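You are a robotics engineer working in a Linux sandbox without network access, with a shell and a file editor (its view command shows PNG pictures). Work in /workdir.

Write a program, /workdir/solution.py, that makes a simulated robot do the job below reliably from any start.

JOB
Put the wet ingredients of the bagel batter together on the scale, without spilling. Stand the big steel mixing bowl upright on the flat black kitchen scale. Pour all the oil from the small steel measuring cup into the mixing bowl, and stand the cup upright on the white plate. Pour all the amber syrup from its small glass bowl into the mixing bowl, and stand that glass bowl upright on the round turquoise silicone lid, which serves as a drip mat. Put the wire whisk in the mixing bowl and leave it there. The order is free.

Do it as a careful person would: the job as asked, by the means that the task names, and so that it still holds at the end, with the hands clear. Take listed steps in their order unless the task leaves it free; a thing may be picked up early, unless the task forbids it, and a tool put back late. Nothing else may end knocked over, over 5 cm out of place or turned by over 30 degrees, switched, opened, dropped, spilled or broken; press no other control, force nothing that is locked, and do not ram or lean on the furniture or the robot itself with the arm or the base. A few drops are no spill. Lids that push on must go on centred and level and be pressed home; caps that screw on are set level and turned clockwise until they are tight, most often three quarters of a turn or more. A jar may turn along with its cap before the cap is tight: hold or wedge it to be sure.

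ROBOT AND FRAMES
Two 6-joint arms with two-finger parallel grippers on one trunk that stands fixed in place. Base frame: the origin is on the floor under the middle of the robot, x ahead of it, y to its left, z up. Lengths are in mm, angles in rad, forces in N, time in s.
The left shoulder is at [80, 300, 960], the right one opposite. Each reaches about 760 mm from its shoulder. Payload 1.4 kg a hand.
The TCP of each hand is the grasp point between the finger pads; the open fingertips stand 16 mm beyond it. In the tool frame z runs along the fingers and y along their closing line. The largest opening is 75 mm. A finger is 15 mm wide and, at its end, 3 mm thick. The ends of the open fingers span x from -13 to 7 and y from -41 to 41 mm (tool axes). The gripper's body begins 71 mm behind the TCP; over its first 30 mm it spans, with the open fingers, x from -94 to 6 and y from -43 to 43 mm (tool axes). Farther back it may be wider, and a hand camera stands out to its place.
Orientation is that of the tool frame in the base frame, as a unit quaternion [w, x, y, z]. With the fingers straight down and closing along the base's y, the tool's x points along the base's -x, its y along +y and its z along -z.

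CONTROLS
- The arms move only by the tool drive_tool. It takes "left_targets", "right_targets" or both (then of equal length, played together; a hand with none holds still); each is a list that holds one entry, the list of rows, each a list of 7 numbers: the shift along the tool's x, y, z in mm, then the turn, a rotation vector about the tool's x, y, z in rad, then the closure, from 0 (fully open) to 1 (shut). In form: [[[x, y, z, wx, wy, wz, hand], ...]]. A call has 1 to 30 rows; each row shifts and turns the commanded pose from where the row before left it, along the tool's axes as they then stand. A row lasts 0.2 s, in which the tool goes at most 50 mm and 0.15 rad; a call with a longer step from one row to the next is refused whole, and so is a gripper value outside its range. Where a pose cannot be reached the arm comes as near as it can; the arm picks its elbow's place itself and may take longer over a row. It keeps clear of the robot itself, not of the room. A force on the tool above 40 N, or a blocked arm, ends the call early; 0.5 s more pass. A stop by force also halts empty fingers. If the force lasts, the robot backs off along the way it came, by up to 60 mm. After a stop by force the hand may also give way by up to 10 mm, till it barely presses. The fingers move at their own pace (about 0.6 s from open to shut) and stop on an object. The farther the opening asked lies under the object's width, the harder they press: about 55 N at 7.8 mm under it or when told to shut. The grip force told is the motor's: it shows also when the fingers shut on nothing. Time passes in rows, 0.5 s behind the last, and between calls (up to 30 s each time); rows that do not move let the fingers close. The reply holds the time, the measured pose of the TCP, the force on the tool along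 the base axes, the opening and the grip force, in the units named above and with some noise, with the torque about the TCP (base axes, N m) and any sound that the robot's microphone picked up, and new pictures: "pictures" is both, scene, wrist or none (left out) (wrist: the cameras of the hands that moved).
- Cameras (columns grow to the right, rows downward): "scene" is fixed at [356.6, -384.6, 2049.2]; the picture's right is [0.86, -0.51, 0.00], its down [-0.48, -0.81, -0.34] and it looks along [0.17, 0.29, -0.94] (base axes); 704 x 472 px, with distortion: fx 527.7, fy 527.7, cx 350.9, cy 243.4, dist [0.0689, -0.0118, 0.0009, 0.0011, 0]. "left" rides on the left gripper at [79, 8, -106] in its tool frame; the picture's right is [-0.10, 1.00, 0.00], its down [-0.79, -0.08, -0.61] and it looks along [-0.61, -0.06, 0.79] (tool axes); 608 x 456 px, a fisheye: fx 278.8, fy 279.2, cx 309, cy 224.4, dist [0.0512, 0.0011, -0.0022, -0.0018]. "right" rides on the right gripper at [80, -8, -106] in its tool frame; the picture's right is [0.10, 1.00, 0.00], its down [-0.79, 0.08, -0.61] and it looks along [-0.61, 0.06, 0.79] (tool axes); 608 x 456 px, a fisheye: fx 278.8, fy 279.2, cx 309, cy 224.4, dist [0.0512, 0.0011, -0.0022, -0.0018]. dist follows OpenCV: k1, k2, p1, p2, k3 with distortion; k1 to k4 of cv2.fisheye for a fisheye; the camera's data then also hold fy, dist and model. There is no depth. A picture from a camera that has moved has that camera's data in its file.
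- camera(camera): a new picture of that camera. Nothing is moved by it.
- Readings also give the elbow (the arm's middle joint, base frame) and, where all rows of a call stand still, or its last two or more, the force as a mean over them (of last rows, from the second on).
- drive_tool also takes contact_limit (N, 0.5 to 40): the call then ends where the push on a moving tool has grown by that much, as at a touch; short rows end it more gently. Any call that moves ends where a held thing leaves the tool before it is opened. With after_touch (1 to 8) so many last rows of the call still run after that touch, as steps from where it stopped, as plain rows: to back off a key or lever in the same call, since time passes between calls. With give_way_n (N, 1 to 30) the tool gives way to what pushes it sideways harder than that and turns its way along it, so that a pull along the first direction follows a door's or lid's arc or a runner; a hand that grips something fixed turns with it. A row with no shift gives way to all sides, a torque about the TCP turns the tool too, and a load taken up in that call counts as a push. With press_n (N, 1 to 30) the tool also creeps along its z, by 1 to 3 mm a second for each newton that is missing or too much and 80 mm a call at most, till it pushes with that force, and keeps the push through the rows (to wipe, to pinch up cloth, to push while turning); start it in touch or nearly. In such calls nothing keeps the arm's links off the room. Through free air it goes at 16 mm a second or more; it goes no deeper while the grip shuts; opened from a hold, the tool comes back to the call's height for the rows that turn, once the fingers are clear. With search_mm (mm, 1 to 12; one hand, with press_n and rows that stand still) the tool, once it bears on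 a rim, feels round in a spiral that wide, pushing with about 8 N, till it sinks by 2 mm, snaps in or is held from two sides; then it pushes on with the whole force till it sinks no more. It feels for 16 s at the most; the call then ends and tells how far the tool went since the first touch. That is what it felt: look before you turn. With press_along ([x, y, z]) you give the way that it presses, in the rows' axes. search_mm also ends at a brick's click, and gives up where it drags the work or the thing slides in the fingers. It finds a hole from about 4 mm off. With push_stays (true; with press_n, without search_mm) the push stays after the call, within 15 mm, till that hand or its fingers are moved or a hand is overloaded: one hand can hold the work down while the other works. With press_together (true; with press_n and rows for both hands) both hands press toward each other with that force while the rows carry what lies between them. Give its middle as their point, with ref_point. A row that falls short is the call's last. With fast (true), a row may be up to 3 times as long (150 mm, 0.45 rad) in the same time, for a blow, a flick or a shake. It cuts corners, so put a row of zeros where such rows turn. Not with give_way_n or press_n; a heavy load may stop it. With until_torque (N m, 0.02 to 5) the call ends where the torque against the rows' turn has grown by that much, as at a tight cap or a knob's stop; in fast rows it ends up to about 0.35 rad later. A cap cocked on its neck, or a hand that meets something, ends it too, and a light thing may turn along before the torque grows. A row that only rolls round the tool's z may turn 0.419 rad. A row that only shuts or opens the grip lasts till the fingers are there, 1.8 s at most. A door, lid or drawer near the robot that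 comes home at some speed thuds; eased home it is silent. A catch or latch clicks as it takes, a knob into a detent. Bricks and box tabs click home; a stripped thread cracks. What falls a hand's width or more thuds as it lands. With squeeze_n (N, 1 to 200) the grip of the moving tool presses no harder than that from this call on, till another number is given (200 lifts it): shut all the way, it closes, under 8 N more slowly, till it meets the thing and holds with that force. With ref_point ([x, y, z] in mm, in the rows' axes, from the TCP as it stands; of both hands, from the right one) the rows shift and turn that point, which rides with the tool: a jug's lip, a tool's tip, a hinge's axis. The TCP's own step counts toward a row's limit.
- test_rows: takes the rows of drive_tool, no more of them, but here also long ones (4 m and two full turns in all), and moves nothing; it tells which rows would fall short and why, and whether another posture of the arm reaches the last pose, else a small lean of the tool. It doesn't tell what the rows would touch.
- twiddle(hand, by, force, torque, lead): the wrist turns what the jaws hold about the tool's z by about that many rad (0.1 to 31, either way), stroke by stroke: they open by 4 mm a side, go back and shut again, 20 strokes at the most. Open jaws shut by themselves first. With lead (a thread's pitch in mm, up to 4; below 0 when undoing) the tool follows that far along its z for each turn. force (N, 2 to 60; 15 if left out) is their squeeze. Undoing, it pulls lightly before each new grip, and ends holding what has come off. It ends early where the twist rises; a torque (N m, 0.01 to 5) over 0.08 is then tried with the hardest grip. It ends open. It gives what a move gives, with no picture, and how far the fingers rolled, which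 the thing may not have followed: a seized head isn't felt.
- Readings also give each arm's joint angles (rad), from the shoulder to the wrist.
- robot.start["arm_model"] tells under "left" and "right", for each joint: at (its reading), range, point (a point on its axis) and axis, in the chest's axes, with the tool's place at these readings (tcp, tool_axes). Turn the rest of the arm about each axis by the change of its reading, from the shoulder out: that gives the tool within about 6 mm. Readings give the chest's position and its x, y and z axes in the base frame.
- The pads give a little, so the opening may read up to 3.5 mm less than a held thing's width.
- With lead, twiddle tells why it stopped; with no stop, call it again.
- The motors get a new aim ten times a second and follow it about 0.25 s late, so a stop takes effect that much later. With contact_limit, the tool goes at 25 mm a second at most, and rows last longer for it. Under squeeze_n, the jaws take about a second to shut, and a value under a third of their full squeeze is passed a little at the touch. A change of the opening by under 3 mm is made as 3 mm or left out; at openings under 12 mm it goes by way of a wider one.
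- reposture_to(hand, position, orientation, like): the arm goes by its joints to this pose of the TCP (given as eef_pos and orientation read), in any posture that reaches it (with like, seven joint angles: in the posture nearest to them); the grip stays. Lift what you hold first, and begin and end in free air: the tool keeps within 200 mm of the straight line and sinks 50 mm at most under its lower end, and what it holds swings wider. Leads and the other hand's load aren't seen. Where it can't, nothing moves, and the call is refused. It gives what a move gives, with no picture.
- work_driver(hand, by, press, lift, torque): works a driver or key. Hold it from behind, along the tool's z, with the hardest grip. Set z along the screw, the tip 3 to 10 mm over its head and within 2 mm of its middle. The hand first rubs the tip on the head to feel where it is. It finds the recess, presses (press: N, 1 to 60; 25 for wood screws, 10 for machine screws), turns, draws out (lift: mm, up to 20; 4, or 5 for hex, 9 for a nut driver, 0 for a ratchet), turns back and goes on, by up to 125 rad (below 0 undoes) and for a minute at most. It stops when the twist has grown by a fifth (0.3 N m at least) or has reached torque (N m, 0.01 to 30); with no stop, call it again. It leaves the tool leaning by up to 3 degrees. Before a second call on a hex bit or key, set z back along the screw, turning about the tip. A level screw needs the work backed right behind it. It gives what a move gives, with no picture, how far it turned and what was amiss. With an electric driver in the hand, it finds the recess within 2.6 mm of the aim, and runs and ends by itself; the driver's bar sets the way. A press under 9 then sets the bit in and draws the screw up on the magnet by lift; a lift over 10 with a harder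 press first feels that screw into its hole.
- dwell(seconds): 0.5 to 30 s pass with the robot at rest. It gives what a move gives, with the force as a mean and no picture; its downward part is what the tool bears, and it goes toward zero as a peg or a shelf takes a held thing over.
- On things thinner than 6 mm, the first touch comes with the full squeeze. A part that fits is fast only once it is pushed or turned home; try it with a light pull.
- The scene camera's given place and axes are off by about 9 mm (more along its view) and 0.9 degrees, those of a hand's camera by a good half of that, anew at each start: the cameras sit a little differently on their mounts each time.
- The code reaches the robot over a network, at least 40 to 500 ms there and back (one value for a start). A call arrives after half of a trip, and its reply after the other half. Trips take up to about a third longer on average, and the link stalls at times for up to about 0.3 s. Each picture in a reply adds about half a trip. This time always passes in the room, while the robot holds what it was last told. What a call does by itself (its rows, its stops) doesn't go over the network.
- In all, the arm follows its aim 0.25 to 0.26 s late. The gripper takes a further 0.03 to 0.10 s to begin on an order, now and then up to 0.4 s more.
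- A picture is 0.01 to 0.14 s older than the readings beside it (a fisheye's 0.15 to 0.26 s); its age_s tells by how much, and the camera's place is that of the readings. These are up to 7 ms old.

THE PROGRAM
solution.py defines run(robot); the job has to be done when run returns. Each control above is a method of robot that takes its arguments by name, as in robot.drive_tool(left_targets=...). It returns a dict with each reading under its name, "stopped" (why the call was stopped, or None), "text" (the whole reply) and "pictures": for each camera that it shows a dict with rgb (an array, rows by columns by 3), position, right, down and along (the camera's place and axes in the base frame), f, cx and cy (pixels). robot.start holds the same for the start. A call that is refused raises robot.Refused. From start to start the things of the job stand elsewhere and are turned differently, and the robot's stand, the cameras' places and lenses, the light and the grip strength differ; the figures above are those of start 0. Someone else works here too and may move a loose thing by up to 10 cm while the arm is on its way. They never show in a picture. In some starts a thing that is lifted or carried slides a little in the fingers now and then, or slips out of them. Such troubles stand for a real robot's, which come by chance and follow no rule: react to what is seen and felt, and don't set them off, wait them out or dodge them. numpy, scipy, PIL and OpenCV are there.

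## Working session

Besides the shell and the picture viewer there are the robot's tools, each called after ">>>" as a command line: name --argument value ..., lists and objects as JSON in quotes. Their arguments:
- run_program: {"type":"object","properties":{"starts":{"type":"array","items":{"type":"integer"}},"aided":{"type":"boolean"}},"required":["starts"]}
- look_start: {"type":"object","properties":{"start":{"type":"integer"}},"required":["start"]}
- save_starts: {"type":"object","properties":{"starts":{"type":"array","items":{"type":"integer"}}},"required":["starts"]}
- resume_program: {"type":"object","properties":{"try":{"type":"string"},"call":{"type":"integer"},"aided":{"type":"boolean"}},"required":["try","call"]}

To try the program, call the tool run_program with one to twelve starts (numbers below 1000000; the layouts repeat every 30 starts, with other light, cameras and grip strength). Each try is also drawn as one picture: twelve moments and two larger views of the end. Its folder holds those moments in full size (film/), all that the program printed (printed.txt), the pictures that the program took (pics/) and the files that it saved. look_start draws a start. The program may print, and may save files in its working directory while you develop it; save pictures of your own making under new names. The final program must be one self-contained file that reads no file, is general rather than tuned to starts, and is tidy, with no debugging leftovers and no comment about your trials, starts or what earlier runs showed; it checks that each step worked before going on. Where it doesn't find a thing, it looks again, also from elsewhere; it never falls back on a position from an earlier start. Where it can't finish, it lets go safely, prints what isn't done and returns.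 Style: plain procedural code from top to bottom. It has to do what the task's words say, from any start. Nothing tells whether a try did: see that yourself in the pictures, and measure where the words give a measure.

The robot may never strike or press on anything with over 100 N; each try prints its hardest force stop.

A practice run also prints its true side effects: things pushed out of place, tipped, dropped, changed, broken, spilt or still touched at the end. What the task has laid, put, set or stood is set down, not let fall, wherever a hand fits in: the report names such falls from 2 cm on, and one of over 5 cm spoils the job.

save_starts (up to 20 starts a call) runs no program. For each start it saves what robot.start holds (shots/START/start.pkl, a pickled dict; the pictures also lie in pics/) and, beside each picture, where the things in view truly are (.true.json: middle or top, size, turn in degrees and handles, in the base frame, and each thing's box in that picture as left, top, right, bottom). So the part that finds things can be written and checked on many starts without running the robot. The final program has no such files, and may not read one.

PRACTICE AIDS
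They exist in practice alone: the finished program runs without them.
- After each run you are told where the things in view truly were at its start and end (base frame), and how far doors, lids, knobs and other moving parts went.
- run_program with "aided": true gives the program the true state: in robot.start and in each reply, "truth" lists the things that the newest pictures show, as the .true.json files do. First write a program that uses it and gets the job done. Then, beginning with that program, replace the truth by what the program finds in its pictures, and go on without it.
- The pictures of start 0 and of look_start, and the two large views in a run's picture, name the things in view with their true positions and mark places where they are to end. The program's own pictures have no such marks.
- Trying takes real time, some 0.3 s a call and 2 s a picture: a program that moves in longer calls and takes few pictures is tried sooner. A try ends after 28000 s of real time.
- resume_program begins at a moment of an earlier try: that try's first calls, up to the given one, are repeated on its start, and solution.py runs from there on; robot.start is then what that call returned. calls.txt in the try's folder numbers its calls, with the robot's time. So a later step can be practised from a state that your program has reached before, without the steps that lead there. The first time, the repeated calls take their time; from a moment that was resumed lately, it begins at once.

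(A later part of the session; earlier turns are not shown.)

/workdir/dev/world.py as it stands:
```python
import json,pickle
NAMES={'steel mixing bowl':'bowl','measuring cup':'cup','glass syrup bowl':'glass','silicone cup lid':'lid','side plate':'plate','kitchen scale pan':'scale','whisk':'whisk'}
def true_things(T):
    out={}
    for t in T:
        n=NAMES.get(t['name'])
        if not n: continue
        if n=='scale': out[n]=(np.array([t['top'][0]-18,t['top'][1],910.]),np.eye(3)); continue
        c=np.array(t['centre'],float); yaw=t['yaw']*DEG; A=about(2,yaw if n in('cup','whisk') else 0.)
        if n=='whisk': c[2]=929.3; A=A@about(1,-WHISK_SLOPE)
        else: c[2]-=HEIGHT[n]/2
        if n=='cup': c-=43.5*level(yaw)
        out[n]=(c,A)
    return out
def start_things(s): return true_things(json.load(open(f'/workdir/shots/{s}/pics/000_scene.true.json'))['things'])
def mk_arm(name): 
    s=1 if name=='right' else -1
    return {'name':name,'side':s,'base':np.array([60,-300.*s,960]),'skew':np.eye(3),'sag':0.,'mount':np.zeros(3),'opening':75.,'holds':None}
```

```bash
cd /workdir; cat src/e_scene.py src/f_plan.py
```

```text
# ---------------------------------------------------------------- finding things from above

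CELL = 3.0
MAP = np.stack(np.meshgrid(np.arange(300, 930, CELL), np.arange(-850, 850, CELL), [0.0], indexing="ij"), -1)[:, :, 0]
PATTERN = {  # cue, its height, the band that shows it, the band around it that does not
    "bowl": ("steel", 122, (92, 116), (122, 140)), "scale": ("dark", 16, (-90, -5), (5, 18)),
    "plate": ("white", 16, (0, 92), (106, 118)), "lid": ("teal", 18, (0, 50), (62, 72)),
    "glass": ("amber", 17, (0, 27), (38, 50)), "cup": ("olive", 18, (0, 24), (45, 56)),
}
LEAST_MATCH = {"bowl": 0.45, "scale": 0.45, "plate": 0.45, "lid": 0.7, "glass": 0.6, "cup": 0.7, "whisk": 0.55}


def ramp(value, low, high):
    return np.clip((value - low) / (high - low), 0, 1)


def cues_of(view):
    """Images of how well each pixel matches a kind of surface, judged against the counter."""
    stone = pixels(view, MAP[40:180:2, 160:400:2] + COUNTER * UP)
    stone = stone[read_at(view["shown"], stone) > 0.99]
    base = np.median(read_at(view["lab"], stone), axis=0)
    light = view["lab"][..., 0] / base[0]
    a, b = (view["lab"][..., i] - base[i] * light for i in (1, 2))
    rough = np.sqrt(cv2.GaussianBlur((light - cv2.GaussianBlur(light, (0, 0), 1.5))**2, (0, 0), 1.5))
    smooth = ramp(rough / np.median(read_at(rough, stone)), 0.7, 0.35)
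    dark = ramp(light, 0.85, 0.6)
    cues = {"dark": dark, "steel": np.maximum(dark, smooth) if view["model"] == "fisheye" else dark,
            "white": smooth * ramp(light, 1.0, 1.12), "teal": ramp(-a - 0.3 * b, 4, 11),
            "amber": ramp(b, 32, 48), "olive": ramp(b - 1.5 * a, 5, 13) * ramp(b, 48, 38),
            "grey": ramp(np.hypot(a, b), 16, 10), "light": light}
    return {name: cue.astype(np.float32) for name, cue in cues.items()}


def free_cells(view, things, height):
    """Cells of the map at this height which neither the arms nor the things hide."""
    free = cv2.erode(read_at(view["shown"], pixels(view, MAP + height * UP)), np.ones((3, 3))) > 0.99
    for name, (at, axes) in things.items():
        top = at[2] + HEIGHT[name]
        if top > height and name != "whisk":
            share = (view["position"][2] - top) / (view["position"][2] - height)
            local = (view["position"] * (1 - share) + MAP * share - at) * FLAT @ axes + UP * (HEIGHT[name] - 1)
            free &= norm(local[..., :2]) > RADIUS[name] + 2 if name != "scale" else distance_to(name, local) > 2
    return free


def best_cell(scores, near, farthest):
    """Middle, index and score of the best cell of a stack of maps, on the counter or near a place."""
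    allowed = (MAP[..., 0] > COUNTER_EDGE - 10) & (MAP[..., 0] < farthest)
    if near is not None:
        allowed &= norm((MAP - near) * FLAT) < 220
    scores = np.where(allowed, scores, -1)
    index, row, column = np.unravel_index(scores.argmax(), scores.shape)
    return MAP[row, column], index, scores.max()


def mean_over(image, cells):
    """For each cell of a map, the mean over a pattern of cells around it."""
    return cv2.filter2D(np.float32(image), -1, np.float32(cells / cells.sum()))


def pattern_cells(yaw):
    steps = np.arange(-66, 67) * CELL
    return np.stack(np.meshgrid(steps, steps, indexing="ij"), -1) @ about(2, yaw)[:2, :2]


def find_by_surface(view, cues, name, others, near):
    """A thing's rough pose and how well it matches, by a patch of its colour and size."""
    cue, height, *bands = PATTERN[name]
    floor = COUNTER if near is None else near[2]
    free = free_cells(view, others, floor + height)
    image = free * read_at(cues[cue], pixels(view, MAP + (floor + height) * UP))
    yaws, scores = np.arange(-30, 31, 6) * DEG if name == "scale" else np.zeros(1), []
    for yaw in yaws:
        out = box_distance(np.abs(pattern_cells(yaw)) - SCALE_HALF) if name == "scale" else norm(pattern_cells(yaw))
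        parts = [(out >= low) & (out < high) for low, high in bands]
        inside, around = (mean_over(image, part) / (0.3 + 0.7 * mean_over(free, part)) for part in parts)
        scores.append(inside - around)
    at, index, score = best_cell(np.array(scores), near, BACK_ROW - 10)
    return (at + floor * UP, about(2, yaws[index])), score


def find_whisk(view, cues, others, near):
    """The whisk's handle is a bright, even bar on speckled stone; its wires streak on from one end."""
    light, grey = (read_at(cues[cue], pixels(view, MAP + (COUNTER + 14) * UP)) for cue in ("light", "grey"))
    free = free_cells(view, others, COUNTER + 14)
    bright = grey * ramp(100 * light / (cv2.medianBlur(np.uint8(np.clip(100 * light, 0, 255)), 21) + 1.0), 1.0, 1.2)
    slope = np.stack([cv2.Sobel(light, -1, 0, 1), cv2.Sobel(light, -1, 1, 0)], -1)
    slope /= np.median(norm(slope[40:180][free[40:180]]))
    yaws, scores = np.arange(0, 180, 3) * DEG, []
    for yaw in yaws:
        lengthwise, crosswise = np.moveaxis(np.abs(slope @ about(2, yaw)[:2, :2]), -1, 0)
        bar = np.where(free, bright + ramp(lengthwise, 0.7, 0.1), 0.8)
        streak = free * grey * (crosswise - lengthwise) / (crosswise + lengthwise + 0.5)
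        along, across = np.moveaxis(pattern_cells(yaw), -1, 0)
        middle, short = np.abs(across) < 4.5, np.abs(along) < 56
        left, right = (mean_over(bar, short & (np.abs(across - aside) < 6)) for aside in (19, -19))
        ends = mean_over(bar, middle & (np.abs(np.abs(along) - 69) < 7))
        handle = 0.5 * mean_over(bar, middle & short) - 0.4 * np.maximum(left, right) - 0.1 * ends
        for way in (1, -1):
            wires = mean_over(streak, np.abs(across) < np.interp(way * along, [64, 170, 198], [6, 28, 20], 0, 0))
            scores.append(handle + 2 * np.minimum(wires, 0.17))
    at, index, score = best_cell(np.array(scores), near, 720)
    yaw = yaws[index // 2] + np.pi * (index % 2)
    return (at + 78 * level(yaw) + (COUNTER + WHISK_HEIGHT) * UP, about(2, yaw) @ about(1, -WHISK_SLOPE)), score


def find_by_rim(view, name, things):
    """An emptied vessel shows no colour, so its rim is sought near its last place."""
    cells = MAP[norm((MAP - things[name][0]) * FLAT) < 130]
    at = standing(things, name, (cells, things[name][1]))[0]
    rim = outline(name, view["position"] - things[name][0][None])
    strength = edge_strength(view, slopes_of(view, 1.0), at[:, None, None] + rim).mean(-1)
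    return (at[strength.argmax()], things[name][1]), strength.max()


def with_handle(view, cup):
    """The cup's pose, turned to where its handle shows."""
    yaws = np.arange(0, 360, 2) * DEG
    edge = np.array([[50, 8, 50], [118, 9, 50.0]])
    arcs = straight_arcs(np.array([edge, edge * [1, -1, 1]]), 2).reshape(-1, ARC, 3)
    strength = edge_strength(view, slopes_of(view, 0.7), cup[0] + arcs @ inverse(about(2, yaws))[:, None])
    return cup[0], about(2, yaws[strength.mean(-1).argmax()])


def find(bot, view, cues, name):
    """A thing's pose in a view from above, or None if it does not show."""
    things = bot["things"]
    others, near = without(things, name), things[name][0] if name in things else None
    if name == "whisk":
        pose, match = find_whisk(view, cues, others, near)
        return pose if match > LEAST_MATCH[name] else None
    pose, match = find_by_surface(view, cues, name, others, near)
    if name in bot["emptied"] and match < LEAST_MATCH[name]:
        pose, match = find_by_rim(view, name, things)
        if match < CLEAR_OUTLINE:
            return None
    elif match < LEAST_MATCH[name]:
        return None
    pose = fit_pose(view, name, standing(things, name, pose), (6, 6, 0, 0, 0, 3 * (name == "scale")))[0]
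    return with_handle(view, pose) if name == "cup" else pose


# ---------------------------------------------------------------- planning grips, rests and pours

WALL = {"bowl": (123.0, 21 * DEG, 26), "cup": (36.5, 2 * DEG, 13), "glass": (39.5, 7 * DEG, 13)}  # radius, flare, depth
OPENING = {"bowl": 62.0, "cup": 38.0, "glass": 38.0, "whisk": 56.0}
BEARABLE_LEAN = {"bowl": 2 * DEG, "cup": 5 * DEG, "glass": 8 * DEG}
WHISK_GRIP, WHISK_BALLOON, WHISK_LEAN = np.array([-106.0, 0, 0]), np.array([117.0, 0, 0]), 35 * DEG
POUR_TILTS = (38, 58, 78, 98, 118, 18)


def pinch(name, thing, side, x):
    """Tool poses that pinch a vessel's wall, the holds that come of it, and how awkward they are.

    The fingers run along the wall, one way or the other by `side`. x holds the heading from the
    pinch to the vessel's middle, the fingers' dip, and their lean, twist and shift against the wall.
    """
    radius, flare, depth = WALL[name]
    heading, dip, lean, twist, shift = np.moveaxis(x[..., :5], -1, 0)
    inward, cos, sin = level(heading), np.cos(dip)[..., None], np.sin(dip)[..., None]
    down, along = inward * np.sin(flare) - UP * np.cos(flare), side * np.cross(inward, UP)
    ahead, under = cos * along + sin * down, cos * down - sin * along
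    axes = np.stack([under, np.cross(ahead, under), ahead], -1)
    pivot = thing[0] + UP * HEIGHT[name] - radius * inward + depth / 3 * down
    lever = depth * (2 / 3 * down + 0.45 * along * cos / np.maximum(sin, 0.3)) - 16 * ahead
    swing = about(2, twist) @ turn(side * along * lean[..., None])
    pose = pivot + apply(swing, lever + 30 * shift[..., None] * axes[..., 1]), swing @ axes
    awkward = (lean**2 + twist**2) / BEARABLE_LEAN[name]**2 + (dip / DEG - 33)**2 / 36 + 36 * shift**2
    return pose, hold_of((pivot + lever, axes), thing), awkward


def handle_grip(name, thing, side, x):
    """As pinch, for the whisk's handle; x holds the fingers' slant along it and their roll about it."""
    slant, roll = x[..., 0], x[..., 1]
    axes = thing[1] @ about(0, roll) @ about(1, slant) @ np.diag([-side, side, -1.0])
    pose = thing[0] + thing[1] @ WHISK_GRIP - 6 * axes[..., 2], axes
    return pose, hold_of(pose, thing), (slant / DEG / 12)**2 + (roll / DEG / 5)**2


def grip_of(name, thing, side, x):
    return (handle_grip if name == "whisk" else pinch)(name, thing, side, x)


def grip_cost(arm, things, name, pose):
    """What speaks against these tool poses for a grip; the fingers need play on their way down."""
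    cost = strain(arm, pose, things, margin=24, rises=(35, 70))[1]
    fingers, radii = placed(finger_balls(OPENING[name]), *pose)
    room = gap(fingers, radii, without(things, name), counter=name != "whisk")
    cost += 4 * short_of(room, 5) + 0.5 * short_of(room, 15)
    if name == "whisk":
        return cost
    play = np.minimum.reduce([gap(fingers + rise * UP, radii, {name: things[name]}, False) for rise in (0, 7, 14)])
    return cost + 4 * short_of(play, 5) + 0.5 * short_of(play, 9)


def rest_of(name, things, y):
    """Poses of a thing where it is to end, and how awkward they are.

    y holds its heading, then a vessel's shift and tilt or the whisk's roll.
    """
    at, axes = things[TARGET[name]]
    if name == "whisk":
        leaning = about(2, y[..., 0]) @ about(1, WHISK_LEAN) @ about(0, y[..., 1])
        return (at + 32 * level(y[..., 0]) + 32 * UP - leaning @ WHISK_BALLOON, leaning), 0
    shift, tilt = (np.concatenate([part, 0 * part[..., :1]], -1) for part in (60 * y[..., 1:3], 0.3 * y[..., 3:5]))
    pose = at + axes @ SEAT[TARGET[name]] + shift, turn(tilt) @ about(2, y[..., 0])
    return pose, (norm(shift) / 6)**2 + (norm(tilt) / DEG / 2)**2


def rest_cost(arm, things, name, hold, y):
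    rest, awkward = rest_of(name, things, y)
    cost = strain(arm, holding_pose(hold, *rest), without(things, name), finger_balls(OPENING[name]), rises=(40, 80))[1]
    room = gap(*placed(shell_balls(name), *rest), without(things, name, TARGET[name]), False)
    return cost + awkward + 4 * short_of(room, 6) + 0.3 * short_of(room, 30)


def plan_grip(bot, name, arm, side, guess=None):
    """The cost and the parameters of the best grip from which the thing can also be put in its place."""
    things = bot["things"]

    def cost(x):
        pose, hold, awkward = grip_of(name, things[name], side, x)
        stray = 0 if guess is None else ((x - guess)[:, :5]**2).sum(-1) * 60
        return awkward + stray + grip_cost(arm, things, name, pose) + rest_cost(arm, things, name, hold, x[:, 5:])

    if guess is not None:
        return search(cost, guess, np.full(10, 0.06))[::-1]
    facing = heading_of(things[name][0] - arm["base"]) + side * np.pi / 2
    first, second = ([0], [0]) if name == "whisk" else (facing + np.array([-0.8, -0.4, 0, 0.4]) * side, [0.55])
    starts = grid(first, second, [0], [0], [0], np.arange(0, 6.2, 0.3), [0], [0], [0], [0]).T
    return search(cost, starts, np.full(10, 0.2), 18, 300)[::-1]


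def choose_grip(bot, name):
    """Arm, side and parameters of the grip; a vessel that is to pour is held so that it tips inward."""
    options = [(arm, side) for arm in bot["arms"] for side in ((arm["side"],) if name in DRAIN_TIME else (1, -1))]
    (cost, x), arm, side = min(((plan_grip(bot, name, *option), *option) for option in options), key=lambda o: o[0][0])
    if cost > 200:
        raise Setback(f"the {name} is out of reach")
    return arm, side, x


def plan_rest(bot, arm, guess=None):
    """Parameters and joint angles that put the held thing in its place."""
    name, hold, things = arm["holds"], arm["hold"], bot["things"]
    starts = grid(np.arange(0, 6.2, 0.15), [0], [0], [0], [0]).T if guess is None else guess
    y = search(lambda y: rest_cost(arm, things, name, hold, y) + (0 if guess is None else 60 * ((y - guess)**2).sum(-1)),
               starts, np.full(5, 0.15 if guess is None else 0.05))[0]
    return y, solve_arm(arm, *holding_pose(hold, *rest_of(name, things, y)[0]))[0]


def plan_lift(bot, arm, hold, name):
    """Joint angles that hold a thing upright above where it stands, or nearer by if that is too far."""
    at, axes = bot["things"][name]
    others, front = without(bot["things"], name), front_balls(dict(arm, holds=name, hold=hold))

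    def lifted(y):
        return strain(arm, holding_pose(hold, at + 65 * UP + 100 * y[..., 1:], about(2, y[..., :1])[..., 0, :, :] @ axes), others, front)

    y = search(lambda y: lifted(y)[1] + 15 * (y**2).sum(-1) + 100 * short_of(y[:, 3], 0), np.zeros(4), np.full(4, 0.4))[0]
    return lifted(y)[0]


def plan_look(bot, arm, spot, distance, steepness, near):
    """Joint angles near the given ones from which the hand's camera sees a spot, just past the fingertips."""
    front, banking = front_balls(arm), tool_pose(arm, near)[1][2, 1]
    aside = -0.25 * np.sign(arm["hold"][0][1]) if arm["holds"] else 0

    def cost(q):
        position, axes = tool_pose(arm, q)
        sight = spot - position - axes @ [80, 0, -106]
        x, y, z = apply(inverse(axes), unit(sight)).T
        aim = (np.arctan2(-x, z) / DEG - 19)**2 / 9 + ((y - aside) / 0.15)**2 + ((axes[:, 2, 1] - banking) / 0.08)**2
        slant = short_of(np.arcsin(-unit(sight)[:, 2]) / DEG, steepness)**2 / 4
        return (strain(arm, (position, axes), bot["things"], front, 45)[1] + aim + slant
                + ((norm(sight) - distance) / 20)**2 + (norm((q - near) * LEVERS) / 80)**2)

    return search(cost, near, np.full(6, 0.3), 16, 240)[0]


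def plan_pour(bot, arm):
    """Joint angles that tip the held vessel ever farther, with its lip over the mixing bowl's middle."""
    name, hold, bowl, front = arm["holds"], arm["hold"], bot["things"]["bowl"][0], front_balls(arm)
    away = heading_of(hold[1].T @ hold[0])

    def tipped(tilt, plan):
        """A plan holds the lip's place on the rim, the heading of the pour and the lip's position."""
        axes = about(2, plan[..., 1]) @ about(1, tilt * DEG) @ about(2, -plan[..., 0])
        lip = RADIUS[name] * level(plan[..., 0]) + HEIGHT[name] * UP
        return strain(arm, holding_pose(hold, plan[..., 2:] - apply(axes, lip), axes), bot["things"], front, 30)

    def cost(plan):
        off = norm((plan[:, 2:] + 12 * level(plan[:, 1]) - bowl) * FLAT)
        change = (((plan - before) / [0.1, 0.1, 12, 12, 12])**2).sum(-1)
        return (4 * tipped(tilt, plan)[1] + 40 * short_of(1.0, np.abs(plan[:, 0] - away))
                + (off / (12 if tilt > 30 else 25))**2 + 0.15 * plan[:, 4] + (1 if plans else 0.1) * change)

    plans = {}
    for tilt in POUR_TILTS:
        facing = heading_of(bowl - arm["base"]) + away - heading_of(hold[1][2])
        before = plans[min(plans, key=lambda other: abs(other - tilt))] if plans else np.r_[away, facing, bowl + 180 * UP]
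        plans[tilt] = search(cost, before, [0.3, 0.3, 30, 30, 20], 12)[0]
    stops = np.array([tipped(tilt, plans[tilt])[0] for tilt in sorted(plans)])
    if max(norm((plan[2:] - bowl) * FLAT) for plan in plans.values()) > 85 or room_around(arm, stops, bot["things"], front).min() < 8:
        raise Setback(f"no safe way to pour from the {name}")
    return stops
```

```bash
cd /workdir; cat src/g_job.py; cat dev/mk.sh dev/dbg.py
```

```text
# ---------------------------------------------------------------- keeping track of the things

CLEAR_OUTLINE = 0.33
LEAST_WIDTH = 3.0
SEAT_TOLERANCE = {"bowl": 28.0, "glass": 28.0, "cup": 45.0}


def look(bot, view, *names):
    """Renew the places of those things that show in a view; returns the names of those that do not."""
    cues, hidden = cues_of(view), []
    for name in names:
        pose = find(bot, view, cues, name)
        if pose is None:
            hidden.append(name)
        else:
            bot["things"][name] = pose
    return hidden


def look_from_hand(bot, arm, name):
    """Look for a thing from above with a hand's camera, first where it was seen last."""
    last = [bot["things"][name][0]] if name in bot["things"] else []
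    for spot in last + [np.array([x, -y * arm["side"], COUNTER]) for x, y in ((520, 380), (700, 280), (680, 0), (450, 0))]:
        near = np.r_[arm["side"] * heading_of(spot - arm["base"]), 0.4, 1.5, 1.1, PARKED[4:]]
        travel(bot, arm, plan_look(bot, arm, spot, 380, 58, near))
        if not look(bot, hand_view(bot, arm), name):
            return True
    return False


def sight(bot, arm, name, spread):
    """Fit a standing thing's outline in the hand's picture.

    Its height and uprightness are known, so they tell how the hand truly lies. What is left over
    corrects the thing's place, and with it all that the scene camera has given.
    """
    view, (position, tool), guess = hand_view(bot, arm), hand_pose(bot, arm), bot["things"][name]
    spread = spread[:2] + (1, 0, 1, 4) if name == "whisk" else spread + (0,)
    (at, axes), clarity = fit_pose(view, name, guess, spread, position)
    if clarity < CLEAR_OUTLINE:
        return False
    righting = turn(np.cross(axes[:, 2], guess[1][:, 2]))
    shift = position + righting @ (at - position) - guess[0]
    arm["skew"], arm["sag"] = arm["skew"] @ tool.T @ righting @ tool, arm["sag"] + shift[2]
    bot["scene shift"] = bot["scene shift"] + shift * FLAT
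    bot["things"].update({other: (pose[0] + shift * FLAT, pose[1]) for other, pose in bot["things"].items()})
    bot["things"][name] = bot["things"][name][0], righting @ axes
    return True


def approach(bot, arm, name, near):
    """Go to where the hand's camera shows a thing well, and follow it if it has been moved."""
    for _ in range(3):
        expected = bot["things"][name][0]
        q = raised(arm, near(), 110 if name == "whisk" else 90)
        if name != "whisk":
            q = plan_look(bot, arm, expected + HEIGHT[name] * UP, 150 + 1.3 * RADIUS[name], 54 if name == "bowl" else 33, q)
        travel(bot, arm, q)
        look(bot, scene_view(bot), name)
        if norm(bot["things"][name][0] - expected) < 30:
            if sight(bot, arm, name, (16, 16, 6, 3, 3)):
                return
            if arm["holds"] or not look_from_hand(bot, arm, name):
                break
    raise Setback(f"the {arm['name']} hand's camera does not show the {name}")


def check_hold(bot, arm):
    if grip_width(bot, arm) < LEAST_WIDTH:
        raise Setback(f"the {arm['holds']} is not in the hand")


def measure_hold(bot, arm):
    """Correct the hold from the hand's picture, since a thing may turn or slide between the fingers."""
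    check_hold(bot, arm)
    if arm["holds"] == "bowl":
        return
    view, tool = hand_view(bot, arm), hand_pose(bot, arm)
    spread = (8, 2, 1, 0, 1, 1) if arm["holds"] == "whisk" else (3, 3, 3, 4, 4, 0)
    pose, clarity = fit_pose(view, arm["holds"], thing_pose(arm["hold"], tool), spread, tool[0])
    if clarity > CLEAR_OUTLINE:
        arm["hold"] = hold_of(tool, pose)


# ---------------------------------------------------------------- taking, pouring and putting


def take(bot, name):
    """Grip a thing and lift it; returns the arm that holds it."""
    things = bot["things"]
    arm, side, x = choose_grip(bot, name)

    def grip(guess=None):
        x[:] = plan_grip(bot, name, arm, side, guess)[1]
        return solve_arm(arm, *grip_of(name, things[name], side, x)[0])[0]

    set_opening(bot, arm, OPENING[name], 1)
    approach(bot, arm, name, grip)
    above = raised(arm, grip(), 50)
    travel(bot, arm, above)
    settle(bot, arm, above, 4)
    if name != "bowl" and not sight(bot, arm, name, (6, 6, 4, 1.5, 1.5)):
        raise Setback(f"the {name} is not under the hand")
    settle(bot, arm, raised(arm, grip(x.copy()), 35))
    pose, hold, _ = grip_of(name, things[name], side, x)
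    lifted = plan_lift(bot, arm, hold, name)
    lower(bot, arm, pose[0][2] - (10 if name == "whisk" else 0))
    missed = pose[1].T @ (hand_pose(bot, arm)[0] - pose[0]) * [1, 0, name != "whisk"]
    arm["holds"], arm["hold"] = name, (hold[0] - missed, hold[1])
    del things[name]
    set_opening(bot, arm, 0, 5)
    check_hold(bot, arm)
    follow(bot, arm, raised(arm, np.array([raised(arm, arm["aim"], 25), lifted]), LOAD_SAG[name]), 0.35)
    measure_hold(bot, arm)
    return arm


def pour(bot, arm):
    name = arm["holds"]
    look(bot, scene_view(bot), "bowl")
    stops = plan_pour(bot, arm)
    travel(bot, arm, stops[0])
    settle(bot, arm, stops[0], 6)
    check_hold(bot, arm)
    stops = stops + arm["aim"] - stops[0]
    try:
        follow(bot, arm, stops[1:], 0.25)
        bot["readings"] = bot["robot"].dwell(seconds=DRAIN_TIME[name])
        bot["emptied"].add(name)
    finally:
        follow(bot, arm, stops[norm((stops - arm["aim"]) * LEVERS).argmin()::-1], 0.5)


def let_go(bot, arm):
    """Open the fingers and draw them off the thing."""
    name = arm["holds"]
    pose = thing_pose(arm["hold"], hand_pose(bot, arm))
    set_opening(bot, arm, OPENING[name], 5)
    arm["holds"] = None
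    follow(bot, arm, raised(arm, arm["aim"], 75), 0.4)
    bot["things"][name] = pose if name == "whisk" else standing(bot["things"], name, pose)


def put(bot, arm):
    """Set the held thing down in its place."""
    name = arm["holds"]
    if name in DRAIN_TIME:
        approach(bot, arm, TARGET[name], lambda: plan_rest(bot, arm)[1])
    measure_hold(bot, arm)
    rest = plan_rest(bot, arm)[1]
    travel(bot, arm, raised(arm, rest, 40))
    settle(bot, arm, raised(arm, rest, 30), 3)
    check_hold(bot, arm)
    lower(bot, arm, tool_pose(arm, rest)[0][2] - 3, 6)
    let_go(bot, arm)


def clear_hands(bot):
    for arm in bot["arms"]:
        if arm["holds"] and grip_width(bot, arm) < LEAST_WIDTH:
            name, arm["holds"] = arm["holds"], None
            bot["things"][name] = standing(bot["things"], name, thing_pose(arm["hold"], hand_pose(bot, arm)))
            set_opening(bot, arm, OPENING[name])
        if arm["holds"]:
            put(bot, arm)
        if norm(arm["aim"] - PARKED) > 0.01:
            park(bot, arm)


# ---------------------------------------------------------------- the job


def get_ready(robot):
    """Draw both arms up and out of the scene camera's view."""
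    bot = {"robot": robot, "readings": robot.start, "arms": [], "things": {}, "emptied": set(), "scene shift": np.zeros(3)}
    for name, side in (("left", -1), ("right", 1)):
        arm = {"name": name, "side": side, "base": np.array([60.0, -300 * side, 960]), "skew": np.eye(3), "sag": 7.0,
               "mount": np.zeros(3), "opening": FULL_OPENING, "holds": None}
        arm["aim"] = joints(bot, arm)
        bot["arms"].append(arm)
        follow(bot, arm, [np.r_[arm["aim"][0], PARKED[1:]], PARKED])
        calibrate_mount(bot, arm)
        park(bot, arm)
    return bot


def run(robot):
    bot = get_ready(robot)
    print("hidden", look(bot, scene_view(bot), *PATTERN, "whisk"))
    for name in TARGET:
        for _ in range(3):
            try:
                arm = take(bot, name)
                if name in DRAIN_TIME and name not in bot["emptied"]:
                    pour(bot, arm)
                put(bot, arm)
                clear_hands(bot)
                break
            except Setback as trouble:
                print("SETBACK", trouble)
                clear_hands(bot)
            finally:
                print("hidden", look(bot, scene_view(bot), *PATTERN, "whisk"))
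#!/bin/bash
# mk.sh final | mk.sh [extra files]
cd /workdir
if [ "$1" = final ]; then cat src/*.py > solution.py; else cat src/*.py dev/world.py dev/dbg.py "$@" > solution.py; fi
python3 -m py_compile solution.py && wc -l solution.py


# ======== debug layer
np.set_printoptions(precision=1,suppress=True,linewidth=200)
LOG=[]; BOT=[None]; TRUTH={}
def _now(): return BOT[0]['readings']['time'] if BOT[0] else 0
_OUT=[None]
def _say(*a):
    if _OUT[0] is None: _OUT[0]=open('dbg.txt','w')
    print(f'[{_now():5.1f}]',*a,file=_OUT[0],flush=True)
def _moved(raw):
    held=[a['holds'] for a in BOT[0]['arms']] if BOT[0] else []
    for n,p in true_things(raw).items():
        o=TRUTH.get('T',{}).get(n)
        if o is not None and n not in held and norm(p[0]-o[0])>4: _say('  ** TRUE MOVE',n,(p[0]-o[0]).round(),'to',p[0].round(),_tiltof(raw,n))
def _tiltof(raw,name):
    for t in raw:
        if NAMES.get(t['name'])==name: return {k:v for k,v in t.items() if k not in('name','box','size','handles','centre','top')}
class _Robot:
    def __init__(s,r): s.r=r; s.start=r.start; s.Refused=r.Refused; s.n=0
    def __getattr__(s,n):
        def f(**k):
            o=getattr(s.r,n)(**k); s.n+=1
            if o.get('truth') and o.get('pictures'):
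                _moved(o['truth']); TRUTH['raw']=o['truth']; TRUTH['T']=dict(TRUTH.get('T',{}),**true_things(o['truth']))
            if o.get('stopped'): _say('STOPPED',n,o['stopped'])
            return o
        return f
def _wrap(name,before=None,after=None):
    f=globals()[name]
    def g(*a,**k):
        b=before(*a,**k) if before else None
        o=f(*a,**k)
        if after: after(o,b,*a,**k)
        return o
    globals()[name]=g
def _err(name,pose):
    T=TRUTH.get('T',{})
    return (pose[0]-T[name][0]).round() if name in T else ''
def _tilt(name):
    for t in TRUTH.get('raw',[]):
        if NAMES.get(t['name'])==name: return {k:v for k,v in t.items() if k not in('name','box','size','handles','centre','top')}
LAST={}
def _pack(v): return dict({k:x for k,x in v.items() if k!='lab'},shown=np.packbits(v['shown']>0))
def _fit(o,b,view,name,guess,spread,pivot=None):
    LAST['score']=o[1]
    if view['model']=='fisheye':
        LOG.append({'kind':'fit','t':_now(),'view':_pack(view),'name':name,'guess':guess,'spread':spread,'pivot':pivot,'pose':o[0],'score':o[1],'truth':TRUTH.get('T')})
_wrap('fit_pose',after=_fit)
def _sv(o,b,bot):
    LOG.append({'kind':'scene','t':_now(),'view':_pack(o),'things':dict(bot['things']),'arms':[dict(a) for a in bot['arms']],'readings':{k:v for k,v in bot['readings'].items() if k not in('pictures',)},'truth':TRUTH.get('T')})
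_wrap('scene_view',after=_sv)
_wrap('find_by_surface',after=lambda o,b,*a:LAST.update(match=o[1]))
_wrap('find_by_rim',after=lambda o,b,*a:_say('    rim',round(o[1],2)))
_wrap('find_whisk',after=lambda o,b,*a:LAST.update(match=o[1]))
def _find(o,b,bot,view,cues,name):
    old=bot['things'].get(name)
    _say('  find',view['model'][:4],name,f"match {LAST['match']:.2f}",'NONE' if o is None else f"edge {LAST.get('score',0):.2f} at {o[0].round()} err {_err(name,o)} moved {'' if old is None else (o[0]-old[0]).round()}")
_wrap('find',after=_find)
def _sight(o,b,bot,arm,name,spread):
    _say('  sight',name,o,f"{LAST['score']:.2f} shift",(bot['things'][name][0]-b).round(),'skew',turn_of(arm['skew'])/DEG,f"sag {arm['sag']:.1f}",'err',_err(name,bot['things'][name]))
_wrap('sight',before=lambda bot,arm,name,spread:bot['things'][name][0],after=_sight)
def _mh(o,b,bot,arm):
    p=thing_pose(arm['hold'],hand_pose(bot,arm)); p0=thing_pose(b,hand_pose(bot,arm))
    _say('  hold',arm['holds'],f"{LAST['score']:.2f} width {grip_width(bot,arm)} change",(arm['hold'][0]-b[0]).round(),(turn_of(arm['hold'][1]@b[1].T)/DEG).round(),'err before',_err(arm['holds'],p0),'after',_err(arm['holds'],p),f"tilt {tilt_of(p0[1])/DEG:.0f}->{tilt_of(p[1])/DEG:.0f}",_tilt(arm['holds']))
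_wrap('measure_hold',before=lambda bot,arm:arm['hold'],after=_mh)
_wrap('choose_grip',after=lambda o,b,bot,name:_say('GRIP',name,o[0]['name'],o[1],(o[2][:4]/DEG).round()))
_wrap('calibrate_mount',before=lambda bot,arm:BOT.__setitem__(0,bot),after=lambda o,b,bot,arm:_say('mount',arm['name'],arm['mount']))
def _settle(o,b,bot,arm,goal,*a):
    p,w=hand_pose(bot,arm),tool_pose(arm,goal)
    _say('  settle',bot['robot'].n-b,'calls, off',(p[0]-w[0]),f"{norm(turn_of(p[1].T@w[1]))/DEG:.1f} deg")
_wrap('settle',before=lambda bot,*a:bot['robot'].n,after=_settle)
_wrap('lower',before=lambda bot,*a:bot['robot'].n,after=lambda o,b,bot,arm,h,*a:_say('  lower',bot['robot'].n-b,f"calls, left {hand_pose(bot,arm)[0][2]-h:.1f} lag {hand_pose(bot,arm)[0][2]-tool_pose(arm,arm['aim'])[0][2]:.1f}"))
for _n in ('take','pour','put','let_go','park','look_from_hand'):
    _wrap(_n,before=(lambda n:lambda bot,*a:_say(n.upper(),*[x if isinstance(x,str) else x['name'] for x in a],'call',bot['robot'].n))(_n))
_run=run
def run(robot):
    try: _run(_Robot(robot))
    finally: pickle.dump(LOG,open('log.pkl','wb'))
```

```bash
cd /workdir; cat dev/t24.py; echo ------; cat dev/lib.py; echo -----; cat dev/t26.py; echo -----; cat dev/t29.py; echo ----; cat dev/world.py; ls runs
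```

```text
exec(open('/workdir/dev/lib.py').read())
V=pickle.load(open('/workdir/dev/whisk_views.pkl','rb'))
def find_handle(view,guess,cell=1.5):
    best=(-9,)
    steps=np.arange(-190,190,cell); g=np.stack(np.meshgrid(steps,steps[30:-30],[0.],indexing='ij'),-1)[:,:,0]
    n=lambda mm:int(round(mm/cell))|1
    for yaw in np.arange(-24,25,2)*DEG:
        axes=about(2,yaw)@guess[1]; mid=guess[0]+guess[1]@[-76,0,0]
        P=mid+g@axes.T+5*UP; sp=pixels(view,P)
        free=np.float32(read_at(view['shown'],sp)>0.99); L=read_at(view['lab'],sp)
        L=np.log(L[...,0]+10)
        ok=cv2.erode(free,np.ones((3,3)))
        al=np.abs(cv2.Sobel(L,-1,0,1)); cr=np.abs(cv2.Sobel(L,-1,1,0))
        al=cv2.blur(al,(3,5)); cr=cv2.blur(cr,(3,5)); ok=cv2.erode(ok,np.ones((5,3)))
        streak=ok*(cr-al)/(cr+al+C0)
        inside=cv2.blur(streak,(n(17),n(108)))
        wide=cv2.blur(streak,(n(9),n(108))); k=int(round(19/cell))
        side=np.maximum(np.roll(wide,k,1),np.roll(wide,-k,1))
        e=cv2.blur(streak,(n(17),n(20))); k=int(round(70/cell))
        ends=np.roll(e,k,0)
        sc=inside-SW*np.maximum(side,0)-EW*ends
        i,j=np.unravel_index(sc.argmax(),sc.shape)
        if sc[i,j]>best[0]:
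            m=sc.copy(); m[max(i-40,0):i+40,max(j-12,0):j+12]=-9
            best=(sc[i,j],(P[i,j]-5*UP+axes@[76,0,0],axes),m.max())
    return best
C0,SW,EW=map(float,sys.argv[1:4])
for s,e,things in V:
    v=unpack(e['view']); T=e['truth']['whisk']; g=e['guess']
    if s==7: g=(g[0],about(2,np.pi)@g[1]) if (g[1][:,0]@T[1][:,0]<0) else g
    t=time.time(); m,p,m2=find_handle(v,g); t=time.time()-t
    hp=lambda p:((p[0]+p[1]@[-106,0,0]-T[0]-T[1]@[-106,0,0])@T[1])[:2].round()
    print(s,f"h{e['pivot'][2]-929:.0f} m {m:.2f} second {m2:.2f} e {hp(p)} {(heading_of(T[1].T@p[1][:,0]))/DEG:.0f} | fit {e['score']:.2f} e {hp(e['pose'])} {t:.2f}s")
------
import glob,sys,os,time
for f in sorted(glob.glob('/workdir/src/*.py')): exec(compile(open(f).read(),f,'exec'))
exec(open('/workdir/dev/world.py').read())
np.set_printoptions(precision=1,suppress=True,linewidth=170)
def logs(run,s="*"): return pickle.load(open(glob.glob(f"/workdir/runs/{run:03d}_start{s}/log.pkl")[0],"rb"))
def unpack(v):
    w=view_of(v); return dict(v,lab=w['lab'],shown=np.unpackbits(v['shown'])[:w['shown'].size].reshape(w['shown'].shape).astype(np.float32))
def start(s): return pickle.load(open(f'/workdir/shots/{s}/start.pkl','rb'))
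def canvas(view,k=1): return cv2.resize(np.ascontiguousarray(view['rgb'][...,::-1]),None,fx=k,fy=k,interpolation=cv2.INTER_CUBIC)
def dots(im,view,P,col,k=1):
    for u,v in pixels(view,P).reshape(-1,2):
        if abs(u)<3000 and abs(v)<3000: cv2.circle(im,(int(round((u+.5)*k-.5)),int(round((v+.5)*k-.5))),0 if k==1 else 1,col,-1)
def ring(at,r,z,n=90): return at+UP*z+r*level(np.linspace(0,2*np.pi,n,endpoint=False))
def montage(ims,n,out='/workdir/dev/m0.png'):
    ims=list(ims)
    while len(ims)%n: ims.append(np.zeros_like(ims[0]))
    cv2.imwrite(out,np.vstack([np.hstack(ims[i:i+n]) for i in range(0,len(ims),n)]))
def label(im,t): im=np.ascontiguousarray(im); cv2.putText(im,t,(4,14),0,0.5,(0,0,255),1); return im
-----
exec(open('/workdir/dev/lib.py').read())
name=sys.argv[1]; off=np.array([float(sys.argv[2]),float(sys.argv[3]),0])
for s in map(int,sys.argv[4:]):
    T=start_things(s); bot={'things':T,'arms':[mk_arm('left'),mk_arm('right')]}
    if name!='bowl' and off[0]<99: T['bowl']=(T['scale'][0]+SEAT['scale']+off,np.eye(3))
    out=f"{s} y0 {T['scale'][0][1]:.0f} rel {(T[name][0]-T['scale'][0]*[0,1,0])[:2].round()}"
    for arm in bot['arms']:
      for side in (1,-1):
        c,x=plan_grip(bot,name,arm,side)
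        if c>150: continue
        pose,hold,_=grip_of(name,T[name],side,x); q,sl=solve_arm(arm,*pose)
        room=room_around(arm,np.stack([raised(arm,q,r) for r in (0,20,40,60)]),T).min()
        p=''
        if name in DRAIN_TIME:
            a=dict(arm,holds=name,hold=hold); b={'things':without(T,name)}
            try:
                st=plan_pour(b,a); p=f"pour ok {room_around(a,st,b['things'],front_balls(a)).min():.0f}/{solve_arm(a,*tool_pose(a,st))[1].min():.0f}"
            except Setback: p='pour NO'
        out+=f" | {arm['name'][0]}{side:+d} c{c:.0f} {(x[:4]/DEG).round()} room {room:.0f} sl {sl:.0f} {p}"
    print(out,flush=True)
-----
exec(open('/workdir/dev/lib.py').read())
for s in range(40):
    if s%30==3: continue
    d=start(s); T=start_things(s); out=str(s)
    for h in ('left','right'):
        arm=mk_arm(h); q=np.delete(d[h+'_joint angles'],2); p,A=tool_pose(arm,q)
        back=p-[max(p[0]-250,0),0,0]; up=np.array([back+20*UP,back*FLAT+1120*UP])
        st,sl=solve_arm(arm,up,A)
        for nm,stops in (('old',[q,np.r_[q[0],PARKED[1:]],PARKED]),('new',[q,*st,PARKED])):
            Q=np.vstack([np.linspace(a,b,15) for a,b in zip(stops,stops[1:])]); r=room_around(arm,Q,T,finger_balls(75))
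            out+=f" {h[0]} {nm} {r[0]:.0f}>{r[2:].min():.0f}"
        out+=f" sl {sl.min():.0f} z {p[2]:.0f} |"
    if s<30: print(out)
print(tool_pose(mk_arm('right'),PARKED))
----
import json,pickle
NAMES={'steel mixing bowl':'bowl','measuring cup':'cup','glass syrup bowl':'glass','silicone cup lid':'lid','side plate':'plate','kitchen scale pan':'scale','whisk':'whisk'}
def true_things(T):
    out={}
    for t in T:
        n=NAMES.get(t['name'])
        if not n: continue
        if n=='scale': out[n]=(np.array([t['top'][0]-18,t['top'][1],910.]),np.eye(3)); continue
        c=np.array(t['centre'],float); yaw=t['yaw']*DEG; A=about(2,yaw if n in('cup','whisk') else 0.)
        if n=='whisk': c[2]=929.3; A=A@about(1,-WHISK_SLOPE)
        else: c[2]-=HEIGHT[n]/2
        if n=='cup': c-=43.5*level(yaw)
        out[n]=(c,A)
    return out
def start_things(s): return true_things(json.load(open(f'/workdir/shots/{s}/pics/000_scene.true.json'))['things'])
def mk_arm(name): 
    s=1 if name=='right' else -1
    return {'name':name,'side':s,'base':np.array([60,-300.*s,960]),'skew':np.eye(3),'sag':0.,'mount':np.zeros(3),'opening':75.,'holds':None}
003_start2
004_start19
005_start19
006_start19
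007_start19
008_start19
009_start19
010_start19
011_start19
012_start19
013_start19
013_start5
014_start0
014_start1
014_start10
014_start11
014_start12
014_start13
014_start4
014_start5
014_start6
014_start7
014_start8
014_start9
```

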